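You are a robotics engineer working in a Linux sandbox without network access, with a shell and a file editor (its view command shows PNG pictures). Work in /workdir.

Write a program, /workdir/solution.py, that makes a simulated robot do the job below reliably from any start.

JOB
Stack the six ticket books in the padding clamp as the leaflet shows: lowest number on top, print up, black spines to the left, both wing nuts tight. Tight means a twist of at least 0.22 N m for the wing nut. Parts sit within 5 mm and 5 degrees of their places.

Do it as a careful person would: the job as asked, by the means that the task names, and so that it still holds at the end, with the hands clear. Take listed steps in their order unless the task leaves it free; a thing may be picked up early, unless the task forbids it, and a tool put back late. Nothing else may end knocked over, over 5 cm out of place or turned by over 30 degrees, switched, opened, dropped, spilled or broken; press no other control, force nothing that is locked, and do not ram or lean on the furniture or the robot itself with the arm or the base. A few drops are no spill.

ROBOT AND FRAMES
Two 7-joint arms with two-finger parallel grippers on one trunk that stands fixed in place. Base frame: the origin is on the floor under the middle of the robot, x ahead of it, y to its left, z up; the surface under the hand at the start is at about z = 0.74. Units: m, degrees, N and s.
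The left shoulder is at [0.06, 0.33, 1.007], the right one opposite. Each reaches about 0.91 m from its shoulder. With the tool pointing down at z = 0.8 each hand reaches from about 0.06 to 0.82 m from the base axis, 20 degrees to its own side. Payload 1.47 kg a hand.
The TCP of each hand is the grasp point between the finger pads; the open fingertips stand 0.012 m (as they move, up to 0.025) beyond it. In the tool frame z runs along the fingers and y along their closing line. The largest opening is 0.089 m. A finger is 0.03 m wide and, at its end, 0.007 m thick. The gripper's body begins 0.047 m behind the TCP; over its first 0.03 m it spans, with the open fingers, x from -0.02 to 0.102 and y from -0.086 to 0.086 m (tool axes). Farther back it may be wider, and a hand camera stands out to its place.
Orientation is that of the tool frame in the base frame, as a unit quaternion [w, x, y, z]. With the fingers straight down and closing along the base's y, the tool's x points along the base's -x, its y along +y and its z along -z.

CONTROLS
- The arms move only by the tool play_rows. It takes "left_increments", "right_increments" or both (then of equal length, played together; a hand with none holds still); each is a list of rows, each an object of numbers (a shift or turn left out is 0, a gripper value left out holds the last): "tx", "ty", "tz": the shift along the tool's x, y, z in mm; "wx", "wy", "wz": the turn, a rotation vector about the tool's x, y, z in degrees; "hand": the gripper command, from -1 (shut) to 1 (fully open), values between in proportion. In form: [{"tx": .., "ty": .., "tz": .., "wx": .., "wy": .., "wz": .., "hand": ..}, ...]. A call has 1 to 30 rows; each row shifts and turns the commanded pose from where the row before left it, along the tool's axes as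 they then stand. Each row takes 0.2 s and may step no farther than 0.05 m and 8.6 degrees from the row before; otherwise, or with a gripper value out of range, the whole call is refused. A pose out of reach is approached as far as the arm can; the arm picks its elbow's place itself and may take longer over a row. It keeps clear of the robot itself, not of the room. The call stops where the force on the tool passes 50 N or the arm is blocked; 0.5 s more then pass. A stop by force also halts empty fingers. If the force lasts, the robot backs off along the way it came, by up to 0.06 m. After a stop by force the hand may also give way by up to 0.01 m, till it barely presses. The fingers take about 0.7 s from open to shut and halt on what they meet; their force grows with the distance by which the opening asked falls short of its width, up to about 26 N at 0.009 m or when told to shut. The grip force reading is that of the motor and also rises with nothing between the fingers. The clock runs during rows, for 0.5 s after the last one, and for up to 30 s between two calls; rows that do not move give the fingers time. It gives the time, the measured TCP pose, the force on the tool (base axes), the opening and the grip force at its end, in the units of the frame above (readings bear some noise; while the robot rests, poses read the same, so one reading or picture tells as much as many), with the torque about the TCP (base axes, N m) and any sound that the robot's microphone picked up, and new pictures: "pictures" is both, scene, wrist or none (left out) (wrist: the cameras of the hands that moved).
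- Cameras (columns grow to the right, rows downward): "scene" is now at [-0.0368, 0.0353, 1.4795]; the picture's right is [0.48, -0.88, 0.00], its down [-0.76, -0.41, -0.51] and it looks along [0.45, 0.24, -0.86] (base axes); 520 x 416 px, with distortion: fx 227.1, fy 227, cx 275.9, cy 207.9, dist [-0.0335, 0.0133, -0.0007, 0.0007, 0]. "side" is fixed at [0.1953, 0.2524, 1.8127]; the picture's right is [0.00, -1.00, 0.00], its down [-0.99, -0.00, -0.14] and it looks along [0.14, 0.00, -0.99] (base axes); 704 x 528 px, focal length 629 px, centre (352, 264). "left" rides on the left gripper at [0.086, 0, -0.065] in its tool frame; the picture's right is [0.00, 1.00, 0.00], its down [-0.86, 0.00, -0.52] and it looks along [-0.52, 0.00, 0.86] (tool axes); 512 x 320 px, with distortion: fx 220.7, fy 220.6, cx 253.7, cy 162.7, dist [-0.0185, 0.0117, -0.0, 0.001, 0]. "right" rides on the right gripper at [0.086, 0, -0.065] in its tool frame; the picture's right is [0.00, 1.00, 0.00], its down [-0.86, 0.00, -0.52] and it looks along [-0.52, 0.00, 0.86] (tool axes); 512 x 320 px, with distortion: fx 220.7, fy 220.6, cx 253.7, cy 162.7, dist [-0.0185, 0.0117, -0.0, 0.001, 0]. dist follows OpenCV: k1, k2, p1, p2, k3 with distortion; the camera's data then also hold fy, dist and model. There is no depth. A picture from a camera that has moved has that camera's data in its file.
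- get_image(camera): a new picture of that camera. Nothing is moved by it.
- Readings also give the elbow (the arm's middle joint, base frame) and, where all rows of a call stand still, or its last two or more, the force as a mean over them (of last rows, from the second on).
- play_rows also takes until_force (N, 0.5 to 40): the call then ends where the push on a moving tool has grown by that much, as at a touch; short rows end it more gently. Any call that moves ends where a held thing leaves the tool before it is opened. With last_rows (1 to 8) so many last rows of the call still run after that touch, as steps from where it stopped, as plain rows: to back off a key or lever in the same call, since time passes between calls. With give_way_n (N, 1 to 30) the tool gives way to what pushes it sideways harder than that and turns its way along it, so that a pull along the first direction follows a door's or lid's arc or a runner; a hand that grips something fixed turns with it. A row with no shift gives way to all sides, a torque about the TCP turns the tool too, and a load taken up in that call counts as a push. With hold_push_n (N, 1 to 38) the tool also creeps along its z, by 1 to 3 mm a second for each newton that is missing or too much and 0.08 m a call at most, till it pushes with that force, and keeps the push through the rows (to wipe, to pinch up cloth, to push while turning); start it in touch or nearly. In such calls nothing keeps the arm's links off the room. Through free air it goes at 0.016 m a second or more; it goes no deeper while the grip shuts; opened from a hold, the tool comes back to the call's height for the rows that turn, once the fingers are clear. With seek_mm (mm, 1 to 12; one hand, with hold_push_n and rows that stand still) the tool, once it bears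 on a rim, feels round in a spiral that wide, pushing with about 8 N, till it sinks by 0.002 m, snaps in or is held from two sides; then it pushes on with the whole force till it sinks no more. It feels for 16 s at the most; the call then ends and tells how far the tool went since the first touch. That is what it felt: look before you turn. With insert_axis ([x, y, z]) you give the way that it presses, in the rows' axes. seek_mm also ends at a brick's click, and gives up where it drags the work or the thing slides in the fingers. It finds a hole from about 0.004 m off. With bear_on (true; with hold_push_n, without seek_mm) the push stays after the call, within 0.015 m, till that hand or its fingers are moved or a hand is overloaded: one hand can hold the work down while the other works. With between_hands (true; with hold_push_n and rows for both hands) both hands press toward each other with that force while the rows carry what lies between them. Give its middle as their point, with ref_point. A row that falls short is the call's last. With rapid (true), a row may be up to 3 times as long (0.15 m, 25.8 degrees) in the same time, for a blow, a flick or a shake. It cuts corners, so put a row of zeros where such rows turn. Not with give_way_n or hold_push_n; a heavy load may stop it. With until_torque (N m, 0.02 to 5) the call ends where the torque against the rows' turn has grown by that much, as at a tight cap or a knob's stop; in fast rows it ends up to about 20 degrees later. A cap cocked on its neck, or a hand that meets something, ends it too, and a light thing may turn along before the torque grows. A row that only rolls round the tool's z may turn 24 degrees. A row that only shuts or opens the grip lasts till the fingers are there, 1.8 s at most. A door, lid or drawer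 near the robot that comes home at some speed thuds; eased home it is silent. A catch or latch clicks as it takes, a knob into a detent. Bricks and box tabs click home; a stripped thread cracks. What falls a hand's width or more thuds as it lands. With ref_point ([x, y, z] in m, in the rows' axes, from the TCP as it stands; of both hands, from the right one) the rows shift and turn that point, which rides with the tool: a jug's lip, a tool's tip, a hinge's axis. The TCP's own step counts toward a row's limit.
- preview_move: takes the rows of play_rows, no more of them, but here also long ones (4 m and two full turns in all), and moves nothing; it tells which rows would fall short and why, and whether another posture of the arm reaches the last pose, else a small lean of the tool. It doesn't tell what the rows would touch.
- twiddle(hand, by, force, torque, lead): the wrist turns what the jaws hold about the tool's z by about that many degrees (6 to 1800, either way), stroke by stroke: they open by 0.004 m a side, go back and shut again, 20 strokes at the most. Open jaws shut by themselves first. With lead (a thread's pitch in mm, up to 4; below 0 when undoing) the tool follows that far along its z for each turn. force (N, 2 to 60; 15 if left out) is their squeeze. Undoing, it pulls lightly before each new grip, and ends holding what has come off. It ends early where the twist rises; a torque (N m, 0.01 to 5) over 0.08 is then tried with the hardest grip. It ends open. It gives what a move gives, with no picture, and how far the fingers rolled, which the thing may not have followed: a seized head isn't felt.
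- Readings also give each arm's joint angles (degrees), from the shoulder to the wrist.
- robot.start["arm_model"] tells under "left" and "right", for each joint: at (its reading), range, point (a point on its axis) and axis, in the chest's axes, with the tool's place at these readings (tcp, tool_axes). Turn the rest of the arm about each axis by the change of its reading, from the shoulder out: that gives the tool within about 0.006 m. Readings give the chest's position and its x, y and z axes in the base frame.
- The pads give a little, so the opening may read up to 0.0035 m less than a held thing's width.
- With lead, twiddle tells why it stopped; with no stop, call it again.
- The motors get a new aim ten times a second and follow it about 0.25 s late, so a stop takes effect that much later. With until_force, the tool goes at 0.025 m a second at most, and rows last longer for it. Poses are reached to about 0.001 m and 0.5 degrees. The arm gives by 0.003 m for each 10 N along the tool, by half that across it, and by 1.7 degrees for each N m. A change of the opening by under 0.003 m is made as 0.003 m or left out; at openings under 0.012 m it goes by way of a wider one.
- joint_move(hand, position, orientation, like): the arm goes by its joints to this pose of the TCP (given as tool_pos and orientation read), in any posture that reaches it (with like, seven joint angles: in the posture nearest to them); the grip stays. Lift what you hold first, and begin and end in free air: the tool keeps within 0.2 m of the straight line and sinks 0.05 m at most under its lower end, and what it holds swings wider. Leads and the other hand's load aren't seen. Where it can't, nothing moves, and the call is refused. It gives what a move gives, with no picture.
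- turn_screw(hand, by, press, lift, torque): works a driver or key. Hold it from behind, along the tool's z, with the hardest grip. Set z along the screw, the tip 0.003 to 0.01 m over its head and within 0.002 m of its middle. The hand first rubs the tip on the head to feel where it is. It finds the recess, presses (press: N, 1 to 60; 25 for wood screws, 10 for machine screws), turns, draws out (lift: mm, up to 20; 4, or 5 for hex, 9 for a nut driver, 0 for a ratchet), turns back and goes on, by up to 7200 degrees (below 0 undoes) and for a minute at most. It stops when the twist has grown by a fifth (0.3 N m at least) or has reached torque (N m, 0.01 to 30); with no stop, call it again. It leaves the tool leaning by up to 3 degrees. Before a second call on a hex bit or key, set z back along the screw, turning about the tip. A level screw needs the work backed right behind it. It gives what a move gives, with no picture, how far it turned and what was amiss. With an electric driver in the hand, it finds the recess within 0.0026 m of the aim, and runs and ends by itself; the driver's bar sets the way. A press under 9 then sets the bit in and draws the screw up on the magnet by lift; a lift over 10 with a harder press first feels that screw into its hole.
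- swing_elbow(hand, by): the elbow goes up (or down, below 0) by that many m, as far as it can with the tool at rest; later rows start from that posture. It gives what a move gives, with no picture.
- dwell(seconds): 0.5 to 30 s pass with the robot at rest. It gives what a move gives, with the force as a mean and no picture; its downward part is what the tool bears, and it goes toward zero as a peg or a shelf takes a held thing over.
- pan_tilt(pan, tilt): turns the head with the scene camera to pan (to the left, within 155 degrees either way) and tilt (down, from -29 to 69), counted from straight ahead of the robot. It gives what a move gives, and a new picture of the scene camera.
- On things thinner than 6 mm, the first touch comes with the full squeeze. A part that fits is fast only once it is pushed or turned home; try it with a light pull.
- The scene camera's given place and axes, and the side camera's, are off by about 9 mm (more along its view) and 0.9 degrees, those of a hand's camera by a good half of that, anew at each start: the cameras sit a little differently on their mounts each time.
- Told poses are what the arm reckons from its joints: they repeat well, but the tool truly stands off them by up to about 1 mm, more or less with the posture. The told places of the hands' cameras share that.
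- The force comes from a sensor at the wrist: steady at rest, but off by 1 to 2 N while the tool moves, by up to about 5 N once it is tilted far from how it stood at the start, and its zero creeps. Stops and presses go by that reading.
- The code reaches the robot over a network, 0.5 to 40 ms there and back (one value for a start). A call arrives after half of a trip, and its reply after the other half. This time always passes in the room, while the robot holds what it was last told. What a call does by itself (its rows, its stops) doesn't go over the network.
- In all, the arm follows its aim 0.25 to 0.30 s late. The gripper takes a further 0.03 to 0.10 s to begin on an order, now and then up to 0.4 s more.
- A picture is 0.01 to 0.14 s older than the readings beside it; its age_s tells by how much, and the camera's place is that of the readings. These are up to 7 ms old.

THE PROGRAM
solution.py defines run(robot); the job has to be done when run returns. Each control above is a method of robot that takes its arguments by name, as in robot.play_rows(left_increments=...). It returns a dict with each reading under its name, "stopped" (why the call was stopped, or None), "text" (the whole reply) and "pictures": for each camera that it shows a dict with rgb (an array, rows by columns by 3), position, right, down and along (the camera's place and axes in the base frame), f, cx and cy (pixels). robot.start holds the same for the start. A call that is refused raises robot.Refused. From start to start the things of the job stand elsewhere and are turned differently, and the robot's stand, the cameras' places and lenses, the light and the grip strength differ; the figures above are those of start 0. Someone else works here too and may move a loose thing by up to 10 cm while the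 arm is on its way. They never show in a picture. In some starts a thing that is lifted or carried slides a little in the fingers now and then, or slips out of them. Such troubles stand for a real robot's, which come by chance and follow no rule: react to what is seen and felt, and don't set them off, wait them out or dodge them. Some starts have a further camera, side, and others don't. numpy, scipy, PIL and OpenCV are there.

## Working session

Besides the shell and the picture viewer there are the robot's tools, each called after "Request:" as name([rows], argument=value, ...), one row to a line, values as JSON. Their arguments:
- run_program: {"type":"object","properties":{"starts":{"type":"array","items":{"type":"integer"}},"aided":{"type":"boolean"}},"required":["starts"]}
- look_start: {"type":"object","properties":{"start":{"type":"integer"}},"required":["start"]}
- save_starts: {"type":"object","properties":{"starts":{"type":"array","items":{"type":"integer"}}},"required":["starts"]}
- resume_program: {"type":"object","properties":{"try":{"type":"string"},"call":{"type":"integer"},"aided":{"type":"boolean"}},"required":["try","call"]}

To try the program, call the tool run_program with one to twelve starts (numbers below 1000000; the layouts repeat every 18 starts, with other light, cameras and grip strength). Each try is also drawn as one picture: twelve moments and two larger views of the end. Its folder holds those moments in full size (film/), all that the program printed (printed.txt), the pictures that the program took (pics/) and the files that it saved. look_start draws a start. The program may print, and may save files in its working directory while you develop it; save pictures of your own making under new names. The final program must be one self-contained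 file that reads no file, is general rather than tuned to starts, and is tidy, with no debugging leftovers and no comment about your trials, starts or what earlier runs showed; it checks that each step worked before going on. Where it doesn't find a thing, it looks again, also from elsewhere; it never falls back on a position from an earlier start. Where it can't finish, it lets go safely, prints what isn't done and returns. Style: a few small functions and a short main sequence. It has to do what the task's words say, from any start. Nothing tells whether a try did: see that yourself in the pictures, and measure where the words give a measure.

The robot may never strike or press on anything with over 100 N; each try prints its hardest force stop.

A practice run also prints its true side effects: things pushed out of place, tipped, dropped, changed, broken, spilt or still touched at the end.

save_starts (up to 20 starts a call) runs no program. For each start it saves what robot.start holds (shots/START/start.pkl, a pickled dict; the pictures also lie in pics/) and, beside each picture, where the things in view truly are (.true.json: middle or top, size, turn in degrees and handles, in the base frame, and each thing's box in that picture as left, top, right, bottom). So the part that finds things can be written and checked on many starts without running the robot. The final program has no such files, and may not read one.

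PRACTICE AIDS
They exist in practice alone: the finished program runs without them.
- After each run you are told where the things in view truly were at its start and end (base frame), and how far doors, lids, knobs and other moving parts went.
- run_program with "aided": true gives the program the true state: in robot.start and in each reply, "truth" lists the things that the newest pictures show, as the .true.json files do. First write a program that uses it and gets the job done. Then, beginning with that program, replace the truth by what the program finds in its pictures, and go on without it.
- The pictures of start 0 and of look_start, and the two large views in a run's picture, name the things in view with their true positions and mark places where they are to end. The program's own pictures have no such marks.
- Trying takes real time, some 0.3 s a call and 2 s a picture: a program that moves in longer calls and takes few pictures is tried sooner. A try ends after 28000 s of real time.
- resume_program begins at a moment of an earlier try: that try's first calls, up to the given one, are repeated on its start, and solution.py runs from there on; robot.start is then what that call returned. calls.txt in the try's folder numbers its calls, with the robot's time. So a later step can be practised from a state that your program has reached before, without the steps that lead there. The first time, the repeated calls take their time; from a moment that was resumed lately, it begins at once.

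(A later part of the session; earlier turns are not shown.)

```bash
cd /workdir && ls && wc -l src/* && cat src/f_bench.py
```

```text
body.py
build.py
exp_lib.py
lib0.py
pics
runs
shots
solution.py
src
start0
tmp
  270 src/a_core.py
  205 src/b_vision.py
   63 src/c_parts.py
  173 src/d_find.py
   57 src/e_plan.py
  434 src/f_bench.py
   99 src/zz_hooks.py
 1301 total


# ---------------------------------------------------------------- the work

CORE = (0.062, 0.15, 0.134)  # the guides and the stack between them
RODS = (0.04, 0.256, ROD_TOP + 0.012)  # the rods and what sits on them
OVERVIEWS = ((-0.06, 0, 0, 28, 0.48), (-0.05, 0.22, 0, 28, 0.42), (-0.05, -0.22, 0, 28, 0.42),
             (0.06, 0, 90, 28, 0.42), (0.06, 0, -90, 28, 0.42), (-0.16, 0, 0, 20, 0.5))
TIGHT, EMPTY = 0.36, 0.001  # the twist to reach, in N m, and the opening of fingers shut on nothing


class Bench:
    """The two arms and what is known of the things before them."""

    def __init__(self, robot):
        self.robot, self.arms, self.active = robot, [Arm(robot, side) for side in ("left", "right")], None
        self.clamp, self.mat, self.holder, self.items = None, None, None, []

    def use(self, arm):
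        """Takes the other arm out of this one's way, unless it holds something out to it."""
        if arm is not self.active and self.other(arm).held is None:
            self.other(arm).park()
        self.active = arm
        return arm

    def other(self, arm):
        return self.arms[arm is self.arms[0]]

    def look_from(self, arm, T):
        self.use(arm).travel(T, OPEN)
        return arm.look()

    def overviews(self, centre, first=0):
        """Views of the mat around centre, one after another."""
        for x, y, *how in np.roll(OVERVIEWS, -first, axis=0):
            target = apply(centre, [x, y, 0.012])
            yield self.look_from(self.arms[int(target[1] < 0)], vantage(target, *how))

    def obstacles(self, but=np.zeros(3)):
        """Boxes around the things on the mat, but for those around that point."""
        boxes = [(self.clamp, size) for size in (BASE.size, CORE, RODS)]
        boxes += [(self.holder, HOLDER.size)] if self.holder is not None else []
        boxes += [(item.T, item.kind.size) for item in self.items]
        return [box for box in boxes if outside(but, *box) > 0]

    def effort(self, arm, tool):
        """The arm's effort, and much more where its forearm comes near the rods."""
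        return arm.effort(tool) + np.exp(min((0.07 - outside(arm.forearm(tool), self.clamp, RODS).min()) / 0.005, 12))

    def hindrance(self, tool, opening, boxes):
        """The hand's crowding, and some more where it comes into the slope of the leaflet behind the mat."""
        slope = self.mat @ pose([0.175, 0, 0], turn(Y, 36)) @ pose(0.2 * X)
        return crowding(tool, opening, boxes) + min(0.8, crowding(tool, opening, [(slope, (0.4, 0.6, 0.4))]))

    def views_around(self, arms, target, aways, leans):
        """Views of target from these distances, from sides as different as there is room for."""
        def cost(arm, tool):
            alike = sum(np.exp(-norm(rotvec(view.tool[:3, :3].T @ tool[:3, :3])) / 60) for view in views)
            return self.effort(arm, tool) + self.hindrance(tool, OPEN, self.obstacles(target)) + 3 * alike + (arm is not self.active)

        views = []
        for away in aways:
            options = [(arm, vantage(target, yaw, lean, away)) for arm in arms for yaw in range(0, 360, 30) for lean in leans]
            views.append(self.look_from(*min(options, key=lambda option: cost(*option))))
        return views

    def measure_mount(self, arm):
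        """Measures on the clamp how the arm's camera is mounted. False if the views don't agree."""
        views = self.views_around([arm], apply(self.clamp, 0.05 * UP), (0.3, 0.3, 0.42, 0.3), (0, 25, 50))
        starts = [shifted(self.clamp, shift) for shift in 0.008 * np.array([0 * X, X, -X, Y, -Y])]
        mount, clamp, score = max((calibrate(views, start) for start in starts), key=lambda found: found[2])
        if score > 0.5:
            arm.mount, self.clamp = mount, clamp
        return score > 0.5

    def survey(self):
        """Finds the clamp and the mat, beginning where the head looks, and calibrates both hands' cameras."""
        head = self.robot.start["pictures"]["scene"]
        gaze = np.add(head["position"], np.multiply(head["along"], (TABLE - head["position"][2]) / head["along"][2]))
        for view in self.overviews(pose(gaze + 0.05 * X)):
            clamps, mats = find_slabs(view, BASE, MAT_TOP), find_slabs(view, MAT, TABLE, least=0.08)
            if clamps and mats:
                self.clamp, self.mat = clamps[0], mats[0]
                if all(self.measure_mount(arm) for arm in self.arms):
                    break
        else:
            raise Trouble("the clamp is not to be seen")
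        starts = [shifted(self.mat, shift) for shift in box_points([-0.06, -0.06, 0], [0.06, 0.06, 0], 0.021)[::2]]
        self.mat = best_fit([next(self.overviews(self.mat))], MAT.edges, starts, FLAT, (10, 6, 3, 2, 2))[0]

    def sight_clamp(self, view):
        """Measures the clamp's pose anew."""
        view = view.without([block(self.clamp @ pose(PLATE * UP), np.subtract(CORE, PLATE * UP))])
        clamp, score = fit([view], CLAMP_EDGES, self.clamp, FLAT, (5, 3, 2, 2))
        if score < 0.4:
            clamp, score = best_fit([view], CLAMP_EDGES, [clamp] + outlines(view, BASE, MAT_TOP), FLAT)
        if score > 0.4:
            self.clamp = clamp
        return score > 0.4

    def near_mat(self, margin):
        """The region of the grid up to that far beyond the mat's edges."""
        return outside(GRID, *column(self.mat, MAT.size)) < margin

    def spot_guides(self, view):
        """The guides that stand in their holder, else one that has fallen."""
        holders = find_slabs(view, HOLDER, MAT_TOP, self.near_mat(-0.003), 0.1) + [self.holder] * (self.holder is not None)
        if not holders:
            return []
        views = self.views_around(self.arms, apply(holders[0], 0.07 * UP), (0.3, 0.28), (14, 28))
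        holder, score = best_fit(views, HOLDER.edges, holders, FLAT)
        guides = [Item(GUIDE, T, views) for T, match in (find_standing(views, holder @ hole) for hole in HOLES) if match > 0.45]
        if guides or score > 0.5:
            self.holder = holder
        return guides if guides or self.holder is None else self.spot_fallen(view.without([block(self.clamp, CORE)]))

    def spot_fallen(self, view):
        """The best match for a guide among the streaks of steel on the mat."""
        best, items = 0.5, []
        for rough in rectangles(view.at(view.steel(), GRID + 0.77 * UP) * self.near_mat(0.05), (0.021, 0.12), 3):
            views = self.views_around(self.arms, apply(rough, 0.77 * UP), (0.28, 0.24, 0.22), (0, 20))
            T, score = find_lying(views, shifted(rough, 0.77 * UP))
            if score > best and middle(GUIDE, T)[2] > MAT_TOP:
                best, items = score, [Item(GUIDE, T, views)]
            if best > 0.6:
                break
        return items

    def spot_slabs(self, view, kind, level, number):
        """The flat parts of a kind on the mat, else on the stack. Books are read from near, the likeliest by colour first."""
        on_stack = outside(GRID + (MAT_TOP + 0.05) * UP, self.clamp, np.add(CORE, 0.06)) < 0
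        stacked = [Item(kind, T, [view]) for T in find_slabs(view, kind, level, on_stack)]
        items = [item for item in self.items if item.kind is kind]
        if kind is not BOOK:
            return items or stacked
        for item in sorted(items + stacked, key=lambda item: -view.at(view.painted([NUMBERS[number]]), face(kind, item.T)).mean()):
            views = [view] + self.views_around(self.arms, apply(item.T, [0, 0.02, 0.016]), [0.2], [15])
            T = best_fit(views, kind.edges, propped(kind, item.T), LOOSE)[0]
            if read_number(views[1], T) == number:
                return [Item(kind, settled(T, kind), views)]
        return []

    def spot_small(self, view, kind):
        """The best match, seen from near, among what seem to be collars or nuts."""
        view = view.without(block(*box, 0.004) for box in self.obstacles())
        weight = 0.5 * self.near_mat(0.02) + 0.5 * self.near_mat(0.12)
        spots = {other.name: [GRID[cell] + MAT_TOP * UP for cell in peaks_of(signs(view, other) * weight, 0.12)]
                 for other in (COLLAR, NUT)}
        self.items += [Item(NUT, pose(spot), []) for spot in spots[NUT.name][:2]]
        best, items = 0.47, []
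        for spot in spots[kind.name][:5]:
            views = self.views_around(self.arms, spot + 0.004 * UP, (0.26, 0.19, 0.16), [0])
            T, score = find_attitude(views, kind, spot + 0.002 * UP)
            if score > best:
                best, items = score, [Item(kind, settled(T, kind), views)]
            if best > (0.62 if kind is COLLAR else 0.5):
                break
        return items

    def find(self, kind, level, number, first):
        """The loose parts of a kind, and the overview in which they showed."""
        for view in self.overviews(self.mat, first):
            self.sight_clamp(view)
            self.mat = fit([view], MAT.edges, self.mat, FLAT)[0]
            around = view.without([block(self.clamp, CORE)])
            self.items = [Item(other, T, [view]) for other in (BOARD, BOOK, BAR) if kind not in (COLLAR, NUT)
                          for T in find_slabs(around, other, MAT_TOP, self.near_mat(0.15))]
            items = (self.spot_guides(view) if kind is GUIDE else self.spot_small(view, kind) if kind in (COLLAR, NUT)
                     else self.spot_slabs(view, kind, level, number))
            if items:
                return items, view
        raise Trouble("it is not to be seen")

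    def options(self, item, places):
        """Every plan for bringing the item to one of the places."""
        kind, boxes = item.kind, self.obstacles(middle(item.kind, item.T))
        for pinch, tool, hold in grasps(kind, item.T, self.mat):
            held = inv(tool) @ item.T
            cost = self.hindrance(tool, pinch.opening, boxes) + 10 * np.exp(min(-hold / 0.0007, 12))
            cost += 2 * abs(tool[2, 1]) * lies(item)
            for arm in (arm for arm in self.arms if arm.held is None):
                taking = cost + self.effort(arm, tool) + 0.05 * (arm is not self.active)
                if kind is not GUIDE or lies(item):
                    yield Plan(taking + 1.3 + landing(kind, pinch, held)[0], arm, item, pinch, held, None)
                for goal in (place @ pose(R=turn(UP, yaw)) for place in places for yaw in kind.turns if pinch.final):
                    yield Plan(taking + self.effort(arm, self.clamp @ goal @ inv(held)), arm, item, pinch, held, goal)

    def choose(self, items, places, whim):
        """The best plan that the arm can follow; whim lets chance have a say."""
        plans = [plan for item in items for plan in self.options(item, places) if plan.cost < 300]
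        for plan in sorted(plans, key=lambda plan: plan.cost + whim * RANDOM.random())[:40]:
            ends = [plan.item.T] + ([] if plan.goal is None else [self.clamp @ plan.goal])
            if all(self.use(plan.arm).can_reach(T @ inv(plan.held)) for T in ends):
                return plan
        raise Trouble("the hand can't get at it")

    def take(self, plan):
        """Looks once more from just above, and takes the part."""
        arm, (kind, T, views), pinch = plan.arm, plan.item, plan.pinch
        self.use(arm).travel(T @ inv(plan.held) @ pose(-0.06 * UP), pinch.opening)
        view = arm.look()
        seen, score = fit_level(view, kind, settled(fit([*views, view], kind.edges, T, LOOSE)[0], kind))
        if score < 0.4 or norm(middle(kind, seen) - middle(kind, T)) > 0.012:
            raise Trouble("it is not where it was")
        tool = clear_of_mat(seen @ inv(plan.held), pinch, self.mat)
        arm.move(tool @ pose(-0.03 * UP))
        if arm.feel(tool, 4) > 0.005:
            raise Trouble("something is in the fingers' way")
        held = inv(arm.pose) @ seen
        arm.grip(0)
        if arm.opening < EMPTY or abs(arm.opening + 0.0015 - pinch.width) > 0.004:
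            raise Trouble("the fingers missed it")
        arm.held, arm.source = held, seen

    def let_go(self):
        """Puts back what a hand still holds, opens it and raises it."""
        arm = self.active
        if arm.held is not None:
            arm.grip(0)
        if arm.held is not None and arm.opening > EMPTY:
            tool = arm.source @ inv(arm.held)
            arm.move(arm.aloft(arm.aim), arm.aloft(tool), shifted(tool, 0.03 * UP))
            if arm.feel(tool) > 0.008:
                arm.seek(4)
        arm.release(min(max(arm.opening + 0.01, 0.04), OPEN))
        arm.move(arm.aloft(shifted(arm.aim, 0.05 * UP)))
        if self.other(arm).held is not None:
            self.use(self.other(arm))
            self.let_go()

    def set_aside(self, plan, view):
        """Sets the held part down, as level as can be, on a bare spot of the mat with room for the fingers."""
        def cost(T):
            tool, room = T @ inv(held), apply(pose([*T[:2, 3], MAT_TOP], turn(UP, heading(T[:3, 0]))), patch)
            bare = np.maximum(view.at(mat, room[None]), outside(room, old, kind.size) < 0.004).mean()
            return (self.effort(arm, tool) + self.hindrance(tool, pinch.opening, boxes) + 5 * abs(distance(T, self.clamp) - 0.2)
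                    + 20 * (1 - bare) + np.exp(-clearance(room, columns) / 0.005))

        arm, (kind, old, _), pinch, held = plan.arm, plan.item, plan.pinch, plan.arm.held
        boxes, lean = self.obstacles(middle(kind, old)), landing(kind, pinch, held)[1]
        mat, columns = view.painted(["mat"]), [column(*box) for box in boxes]
        patch = block(pose(), [*np.maximum(np.add(kind.size[:2], [0.05, 0.02]), 0.09), 0], gap=0.012)[::2]
        turned = [pose(R=down(yaw, lean) @ held[:3, :3]) for yaw in (90, -90, 0)]
        spots = apply(self.mat, box_points([-0.12, -0.35, MAT.size[2]], [0.12, 0.35, MAT.size[2]], 0.025)[::2])
        lowest = (np.r_[apply(held, kind.edges[:, 0]), finger(pinch.width)] - held[:3, 3]) @ down(0, lean)[2]
        tool = min((shifted(T, spot - lowest.min() * UP) for T in turned for spot in spots), key=cost) @ inv(held)
        arm.travel(shifted(tool, 0.03 * UP))
        if arm.feel(shifted(tool, -0.001 * UP), 2.5) > 0.012:
            raise Trouble("something is in the way on the mat")
        arm.release(pinch.opening)
        arm.move(arm.aim @ pose(-0.04 * UP))

    def stand_up(self, giver):
        """Holds a fallen guide upright for the other hand, which takes it by its top and puts it back in the holder."""
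        stands = [pose([0.45, -0.05 * giver.outward, 1.01], down(-giver.outward * yaw, 90) @ turn(UP, 180 * (giver.held[0, 2] < 0)))
                  for yaw in range(15, 106, 15)]
        giver.travel(min(stands, key=giver.effort))
        views, expected = [giver.look()], giver.pose @ giver.held
        views += self.views_around([self.other(giver)], middle(GUIDE, expected), [0.3], (14, 28))
        T, _ = find_standing(views, [expected @ pose(R=turn(UP, roll)) for roll in range(-45, 46, 15)])
        plan = self.choose([Item(GUIDE, T, views)], inv(self.clamp) @ self.holder @ np.concatenate(HOLES), 0)
        self.take(plan)
        plan.arm.source = self.clamp @ plan.goal
        giver.release(giver.opening + 0.012)
        giver.move(giver.aim @ pose(-0.08 * UP))
        giver.park()
        self.put(plan)

    def insert(self, plan, goal):
        """Looks how the part sits in the hand and lowers it to goal; where it catches at the top, feels round."""
        arm, kind = plan.arm, plan.item.kind
        depth = PEG if kind is GUIDE else MAT_TOP + (CORE[2] if kind in (BOARD, BOOK) else ROD_TOP) - goal[2, 3]
        for _ in range(6):
            arm.travel(arm.aloft(goal @ inv(arm.held)))
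            held, score = find_in_hand(arm.look(), kind, arm.held)
            arm.held = held if score > 0.3 else arm.held
            slid = depth > 0.04 and norm((arm.held - plan.held)[:2, 3]) > 0.0025
            if slid or arm.opening < plan.pinch.width / 2 or angle(arm.held[:3, 2], plan.held[:3, 2]) > (25 if kind is GUIDE else 8):
                raise Trouble("it has slid in the fingers")
            tool = shifted(goal, -0.002 * UP) @ inv(arm.held)
            arm.move(shifted(tool, (depth + 0.008) * UP))
            if arm.feel(tool, 2, 0.001) > (0.005 if kind is GUIDE else max(0.005, depth - 0.002)):
                arm.seek(4)
            left = arm.pose[2, 3] - tool[2, 3]
            if left < 0.005:
                if kind is GUIDE:
                    arm.move(shifted(tool, left * UP))
                return
        raise Trouble("it doesn't go in")

    def push_home(self, arm, level):
        """Pushes the top layer back against the guides with the outside of a finger."""
        x, y, _ = apply(inv(self.clamp), arm.aim[:3, 3])
        height = level + 0.003 + fingertip(0.06)
        before, behind = (shifted(arm.aim, self.clamp[:3, :3] @ [end - x, 0, height - arm.aim[2, 3]]) for end in (-0.085, -0.072))
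        arm.move(shifted(arm.aim, 0.025 * UP), shifted(before, 0.022 * UP), before, step=0.02)
        arm.feel(behind, 6)
        arm.move(before)

    def put(self, plan):
        """Puts the held part in its place. Low in the clamp, the camera only clears the guides with a layer set forward."""
        arm, goal, layer = plan.arm, self.clamp @ plan.goal, plan.item.kind in (BOARD, BOOK)
        low = layer and goal[2, 3] < 0.81
        try:
            self.insert(plan, shifted(goal, -(0.01 if low else 0.001 * layer) * self.clamp[:3, 0]))
        except Trouble:
            if layer or arm.opening > EMPTY:  # a part that has left the fingers may yet be in its place
                raise
        arm.release(plan.pinch.opening)
        if low:
            self.push_home(arm, goal[2, 3])

    def check(self, plan):
        """Looks whether the part sits in its place. On its rod, a collar or a nut may be turned any way."""
        arm, kind, goal = plan.arm, plan.item.kind, self.clamp @ plan.goal
        for side in (yaw_and_lean(arm.aim)[0], 0):
            view = self.look_from(arm, arm.aloft(vantage(middle(kind, goal), side, 0, 0.2)))
            T, score = fit([view], kind.edges, goal, FLAT)
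            sits = score > 0.45 and distance(T, goal) < 0.004 and angle(T[:3, 0], goal[:3, 0]) < 4
            if kind in (COLLAR, NUT):
                starts = [goal @ pose(0.003 * way, turn(UP, yaw)) for way in (0 * X, X, -X, Y, -Y) for yaw in range(0, 180, 20)]
                sits = best_fit([view], kind.edges, starts, FLAT, (5, 3, 2, 2))[1] > 0.55
            if sits:
                return
        raise Trouble("it doesn't sit in its place")

    def bring(self, kind, places, number, failures):
        """Brings a part to one of the places and gives that place, or None if it only laid it out for a better grip."""
        items, view = self.find(kind, MAT_TOP + places[0][2, 3], number, failures // 2)
        plan = self.choose(items, places, 0.3 * failures)
        if plan.goal is None:
            self.take(plan)
            if kind is GUIDE:
                self.stand_up(plan.arm)
            else:
                self.set_aside(plan, view)
            return None
        yaw = yaw_and_lean(self.clamp @ plan.goal @ inv(plan.held))[0]
        if not self.sight_clamp(self.look_from(plan.arm, vantage(apply(self.clamp, 0.07 * UP), yaw, 0, 0.29))):
            raise Trouble("the clamp is not where it was")
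        self.take(plan)
        self.put(plan)
        self.check(plan)
        return plan.goal

    def install(self, kind, places, number=None):
        """Fills each of the places, given in the clamp's frame, with a part of this kind; after trouble it starts afresh."""
        failures = 0
        for _ in range(16 * len(places)):
            try:
                filled = self.bring(kind, places, number, failures)
                if filled is not None:
                    places, failures = [place for place in places if distance(place, filled) > 0.01], 0
            except (Trouble, self.robot.Refused) as trouble:
                print(f"Trouble with the {kind.name}: {trouble}.")
                failures += 1
                self.let_go()
            if not places or failures > 7:
                break
        if places:
            raise Trouble(f"the {kind.name} could not be put in its place")

    def sight_nut(self, arm, seat):
        """The pose of the nut on the rod above this seat."""
        for side in (0, 45, -45):
            view = self.look_from(arm, vantage(apply(self.clamp @ seat, 0.01 * UP), side, 0, 0.18))
            starts = [self.clamp @ seat @ pose(rise * UP, turn(UP, yaw)) for rise in (0.001, 0.005) for yaw in range(0, 180, 20)]
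            nut, score = best_fit([view], NUT.edges, starts, (0.0005, 0.0005, 0.003, 0.01, 0.01, 0.2), (4, 3, 2, 2))
            if score > 0.45:
                return nut
            self.sight_clamp(self.look_from(arm, vantage(apply(self.clamp, 0.07 * UP), side, 0, 0.29)))
        raise Trouble("a wing nut is not on its rod")

    def wind(self, arm, nut, strokes):
        """Turns a nut down by that many half turns at most, with the fingers astride its wings. True once it is tight."""
        centre = nut[:3, 3] + (0.0135 + fingertip(0.012)) * UP
        end = arm.bearing(pose(centre, down(0))) - 100
        start = end + 170 + wrap(heading(nut[:3, 0]) - end - 170, 180)
        arm.travel(pose(centre + 0.015 * UP, down(start)), 0.05)
        for stroke in range(strokes):
            if stroke:
                start = end + 180
                arm.roll(arm.yaw - start)
            place = centre - stroke * PITCH / 2 * UP
            arm.move(pose(place, down(start)))
            zero = arm.get("torque")[2]
            arm.grip(0.012)
            stopped = not arm.roll(start - end + 16, until_torque=0.12)
            for _ in range(20 * stopped):
                if arm.get("torque")[2] - zero < TIGHT:
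                    arm.move(pose(place, down(arm.yaw - 1.5)))
            twist = arm.get("torque")[2] - zero
            arm.grip(0.05)
            if stopped:
                break
        return twist >= TIGHT

    def tighten(self, seats):
        """Runs the nuts down by turns, to keep the bar level, till both hold the twist."""
        arm = min(self.arms, key=lambda arm: max(arm.effort(self.clamp @ seat @ pose(R=down(0))) for seat in seats))
        tight = []
        for seat in list(seats) * 15:
            nut = self.sight_nut(arm, seat)
            rise = nut[2, 3] - (self.clamp @ seat)[2, 3]
            tight.append(self.wind(arm, nut, int(np.clip(rise / (PITCH / 2), 1, 6))) and rise < 0.003)
            if tight[-2:] == [True, True]:
                return
        raise Trouble("the wing nuts don't get tight")


def steps():
    """The leaflet's steps: each kind of part with its places in the clamp's frame."""
    yield GUIDE, [pose([*SOCKET * [1, side], PLATE - PEG], turn(UP, yaw)) for side, yaw in ((1, 0), (-1, -90))]
    level = PLATE
    for kind, number in [(BOARD, None), *((BOOK, number) for number in sorted(NUMBERS, reverse=True)), (BOARD, None), (BAR, None)]:
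        yield kind, [pose(level * UP)], number
        level += kind.size[2]
    yield COLLAR, [pose([0, y, level]) for y in (ROD_Y, -ROD_Y)]
    yield NUT, [pose([0, y, ROD_TOP - 0.005]) for y in (ROD_Y, -ROD_Y)]


def run(robot):
    bench, left = Bench(robot), list(steps())
    try:
        bench.survey()
        while left:
            bench.install(*left[0])
            left.pop(0)
        bench.tighten([pose([0, y, SEAT]) for y in (ROD_Y, -ROD_Y)])
        print("The books are stacked in the clamp and both wing nuts are tight.")
    except Exception as trouble:
        print(f"Stopped: {trouble}. Not done: {', '.join([step[0].name for step in left] + ['tightening the nuts'])}.")
        bench.let_go()
    bench.active.park()
```

```bash
cd /workdir && cat src/a_core.py && cat build.py
```

```text
"""Stacks six ticket books in the padding clamp and tightens its wing nuts.

Poses are 4 x 4 matrices in the robot's base frame, in m. A part's own frame has its origin in the middle
of its underside, x across it and y along it (a book's spine is at +y).
"""
import copy
from collections import namedtuple

import cv2
import numpy as np
from numpy.linalg import inv, norm
from PIL import Image, ImageDraw, ImageFont
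from scipy.spatial.transform import Rotation


class Trouble(Exception):
    """A step didn't work."""


# ---------------------------------------------------------------- geometry

X, Y, UP = np.eye(3)


def turn(axis, degrees):
    return Rotation.from_rotvec(np.multiply(axis, degrees), degrees=True).as_matrix()


def rotvec(R):
    return Rotation.from_matrix(R).as_rotvec(degrees=True)


def wrap(degrees, period=360):
    return (degrees + period / 2) % period - period / 2


def heading(v):
    return np.degrees(np.arctan2(v[1], v[0]))


def unit(v):
    return v / (norm(v, axis=-1, keepdims=True) + 1e-12)


def angle(a, b):
    return np.degrees(np.arccos(np.clip(a @ b, -1, 1)))


def swing(a, b, share=1.0):
    """That share of the shortest rotation that takes the unit vector a to b."""
    return turn(unit(np.cross(a, b)), share * angle(a, b))


def pose(p=(0, 0, 0), R=np.eye(3)):
    T = np.eye(4)
    T[:3, :3], T[:3, 3] = R, p
    return T


def shifted(T, v):
    return pose(T[:3, 3] + v, T[:3, :3])


def nudged(T, change):
    """T after a shift and a turn (in radians) along its own axes."""
    return T @ pose(change[:3], cv2.Rodrigues(change[3:])[0])


def apply(T, points):
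    return np.asarray(points) @ T[:3, :3].T + T[:3, 3]


def distance(A, B):
    return norm(A[:3, 3] - B[:3, 3])


def down(yaw, lean=0):
    """Tool axes: fingers down, the camera's side towards yaw, the fingers leaning that way by lean."""
    return turn(UP, yaw) @ np.diag([1.0, -1.0, -1.0]) @ turn(Y, lean)


def yaw_and_lean(T):
    lean = swing(-UP, T[:3, 2])
    return heading(lean.T @ T[:3, 0]), rotvec(lean)


def box_points(low, high, gap):
    axes = [np.linspace(a, b, int((b - a) / gap) + 2) for a, b in zip(low, high)]
    return np.stack(np.meshgrid(*axes), -1).reshape(-1, 3)


def block(T, size, margin=0.0, gap=1.0):
    """Points that fill a box standing on T."""
    return apply(T, box_points(np.multiply(size, [-0.5, -0.5, 0]) - margin, np.multiply(size, [0.5, 0.5, 1]) + margin, gap))


def outside(points, T, size):
    """How far each point is from a box standing on T; below zero inside it."""
    return (np.abs(apply(inv(T), points) - size[2] / 2 * UP) - np.divide(size, 2)).max(-1)


def column(T, size):
    """The box made endless up and down."""
    return T @ pose(-UP), np.add(size, 2 * UP)


def clearance(points, boxes):
    return min(outside(points, T, size).min() for T, size in boxes)


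# ---------------------------------------------------------------- the arms

OPEN, REACH, WRIST, TRAVEL_HEIGHT, ELBOW_HEIGHT = 0.089, 0.7, 160, 0.985, 1.16
CAMERA = pose([0.086, 0, -0.065], turn(UP, 90) @ turn(X, -31.15))


def fingertip(opening):
    """How far the fingertips stand beyond the TCP; the fingers swing on links."""
    return np.sqrt(0.055 ** 2 - (opening / 2 - 0.009) ** 2) - 0.0308


def finger(opening):
    """Points that fill the finger on the tool's +y side."""
    tip, face = fingertip(opening), opening / 2
    return np.r_[box_points([-0.015, face, tip - 0.006], [0.015, face + 0.008, tip], 0.008),
                 box_points([-0.015, face, tip - 0.04], [0.015, face + 0.015, tip - 0.007], 0.012)]


def hand(opening):
    """Points that fill the fingers, their links, the gripper's body, the camera and the wrist."""
    side = np.r_[finger(opening), box_points([-0.015, 0, -0.09], [0.015, opening / 2 + 0.04, -0.035], 0.02)]
    return np.r_[side, side * [1, -1, 1], box_points([0.075, -0.013, -0.095], [0.11, 0.013, -0.058], 0.015),
                 box_points([-0.058, -0.045, -0.3], [0.045, 0.045, -0.078], 0.035)]


def vantage(target, yaw, lean, away):
    """The tool pose from which the camera sees target a little above the picture's middle."""
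    camera = pose(R=down(yaw, lean)) @ CAMERA
    return pose(target - apply(camera, [0, -0.1 * away, away]), down(yaw, lean))


class Arm:
    """One arm. It keeps track of the commanded pose, since rows count from there."""

    def __init__(self, robot, side):
        self.robot, self.side, self.reading = robot, side, robot.start
        self.shoulder = np.add(robot.start["chest position"], robot.start["arm_model"][side]["point"][0])
        self.outward = np.sign(self.shoulder[1])
        self.mount, self.aim = CAMERA, self.pose
        self.held, self.source = None, None  # a held part's pose in the tool's frame, and where it was taken from
        about = self.bearing(self.aim) + self.outward * self.get("joint angles")[6]
        self.yaw = about + wrap(yaw_and_lean(self.aim)[0] - about)

    def get(self, name):
        return self.reading[f"{self.side}_{name}"]

    @property
    def pose(self):
        return pose(self.get("tool_pos"), Rotation.from_quat(self.get("orientation"), scalar_first=True).as_matrix())

    @property
    def opening(self):
        return self.get("width")

    def stretch(self, T):
        """The way from the shoulder to the wrist, with the tool at T."""
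        return apply(T, -0.25 * UP) - self.shoulder

    def forearm(self, T):
        """Points along the middle of the forearm, with the tool at T and the elbow rather low."""
        way = self.stretch(T)
        return self.shoulder + np.linspace(way, way * [0.4, 0.4, 0] + 0.1 * UP, 8)

    def bearing(self, T):
        return heading(self.stretch(T))

    def twist(self, T):
        return wrap(yaw_and_lean(T)[0] - self.bearing(T))

    def effort(self, T):
        """Near zero for an easy pose; it grows steeply towards the limits of the reach and of the wrist."""
        way = self.stretch(T)
        far, near, twist = norm(way) / REACH, 0.18 / norm(way[:2]), self.twist(T) / WRIST
        return (far ** 16 + far ** 80) / 2 + near ** 6 + twist ** 16

    def aloft(self, T):
        """T raised till the hand and its load clear everything, and drawn in to where the arm reaches."""
        hang = 0 if self.held is None else max(0, norm(self.held[:3, 3]) - 0.045)
        T = shifted(T, max(0, TRAVEL_HEIGHT + hang - T[2, 3]) * UP)
        way = self.stretch(T)
        excess = max(0, norm(way[:2]) - np.sqrt(max(REACH ** 2 - way[2] ** 2, 0.1)))
        return shifted(T, -excess * unit(way * [1, 1, 0]))

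    def rows_to(self, T, step, pace=8.4):
        start, yaw0, lean0 = self.aim[:3, 3], self.yaw, yaw_and_lean(self.aim)[1]
        yaw, lean = self.bearing(T) + self.twist(T), yaw_and_lean(T)[1]
        count = int(max(distance(T, self.aim) / step, (abs(yaw - yaw0) + norm(lean - lean0)) / pace)) + 1
        rows = []
        for s in np.arange(1, count + 1) / count:
            self.yaw = yaw0 + s * (yaw - yaw0)
            after = pose(start + s * (T[:3, 3] - start), turn(lean0 + s * (lean - lean0), 1) @ down(self.yaw))
            change = inv(self.aim) @ after
            values = np.r_[change[:3, 3] * 1000, rotvec(change[:3, :3])]
            rows.append(dict(zip(("tx", "ty", "tz", "wx", "wy", "wz"), values.tolist())))
            self.aim = after
        return rows

    def can_reach(self, T):
        twin = copy.copy(self)
        rows = [row for via in (self.aloft(self.aim), self.aloft(T), T) for row in twin.rows_to(via, 0.2, 30)]
        return not any("fall short" in key for key in self.robot.preview_move(**{f"{self.side}_increments": rows}))

    def play(self, rows, batch=30, **options):
        """Plays the rows; False if they were stopped or the hand didn't get there. Aloft, it keeps the elbow up."""
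        for first in range(0, len(rows), batch):
            self.reading = self.robot.play_rows(**{f"{self.side}_increments": rows[first:first + batch]}, **options)
            if self.reading["stopped"]:
                break
            if self.get("elbow")[2] < ELBOW_HEIGHT and self.pose[2, 3] > TRAVEL_HEIGHT - 0.01:
                self.reading = self.robot.swing_elbow(hand=self.side, by=0.2)
        error = inv(self.aim) @ self.pose
        shift, twist = error[:3, 3], np.radians(rotvec(error[:3, :3]))
        arrived = not self.reading["stopped"] and norm(shift) < 0.004 and norm(twist) < 0.05
        self.aim = nudged(self.aim, 0.5 * np.r_[shift, twist]) if arrived else self.pose
        self.yaw += wrap(yaw_and_lean(self.aim)[0] - self.yaw)
        return arrived

    def move(self, *poses, step=0.045, opening=None, **options):
        """Goes through the poses; False if it didn't get to the last."""
        rows = [row for T in poses for row in self.rows_to(T, step)]
        if opening is not None:
            rows[0]["hand"] = 2 * opening / OPEN - 1
        return self.play(rows + [{}], **options)

    def feel(self, T, force=3, step=0.002):
        """Goes slowly to T or till the hand meets something. Gives the way that is left."""
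        way = unit(T[:3, 3] - self.aim[:3, 3])
        self.move(T, step=max(step, distance(T, self.aim) / 28), until_force=force)
        return (T[:3, 3] - self.pose[:3, 3]) @ way

    def seek(self, reach):
        """Presses the held part down lightly and feels round till it sinks in."""
        self.play([{}] * 3, hold_push_n=4, seek_mm=reach, insert_axis=(-self.aim[2, :3]).tolist())

    def travel(self, T, opening=None):
        """Goes up, across and down to T."""
        self.move(self.aloft(self.aim), self.aloft(T), T, opening=opening, batch=10)
        if self.reading["stopped"]:
            raise Trouble(f"the {self.side} arm was stopped: {self.reading['stopped']}")

    def park(self):
        self.move(self.aloft(self.aim), pose(self.shoulder + [0.22, 0.19 * self.outward, 0.04], down(0)))

    def roll(self, degrees, **options):
        """Turns the tool clockwise about its own axis; False if that was stopped."""
        count, halfway = int(abs(degrees) / 23) + 1, self.yaw - degrees / 2
        self.aim = self.aim @ pose(R=turn(UP, degrees))
        done = self.play([{"wz": degrees / count}] * count + [{}], **options)
        self.yaw = halfway + wrap(self.yaw - halfway)
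        return done

    def grip(self, opening):
        self.play([{"hand": 2 * opening / OPEN - 1}])

    def release(self, opening):
        self.grip(opening)
        self.held = None

    def look(self):
        return View(self.robot.get_image(camera=self.side)["pictures"][self.side], self)
"""python build.py final | dev [resume RUN INDEX] [extra FILE]"""
import sys,glob,pickle,base64
src=''.join(open(f).read() for f in sorted(glob.glob('/workdir/src/[a-z]_*.py')))
a=sys.argv[1:]
def loadall(f):
    out=[]; f=open(f,'rb')
    while True:
        try: out.append(pickle.load(f))
        except EOFError: return out
if a[0]=='dev':
    src+=open('/workdir/src/zz_hooks.py').read()
    if 'resume' in a:
        k=a.index('resume'); run,index=a[k+1],int(a[k+2]); S=loadall(f'/workdir/runs/{run}/states.pks'); st=S[int(a[k+3]) if len(a)>k+3 and a[k+3].isdigit() else index]
        src+=f"_RESUME={base64.b64encode(pickle.dumps((st,index)))!r}\n"; print('resume',st['name'],'at call',st['S']['calls'],'t',st['S']['t'])
    if 'extra' in a: src+=f"_EXTRA={open(a[a.index('extra')+1]).read()!r}\n"
open('/workdir/solution.py','w').write(src); compile(src,'s','exec'); print(len(src.split('\n')),'lines')
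```

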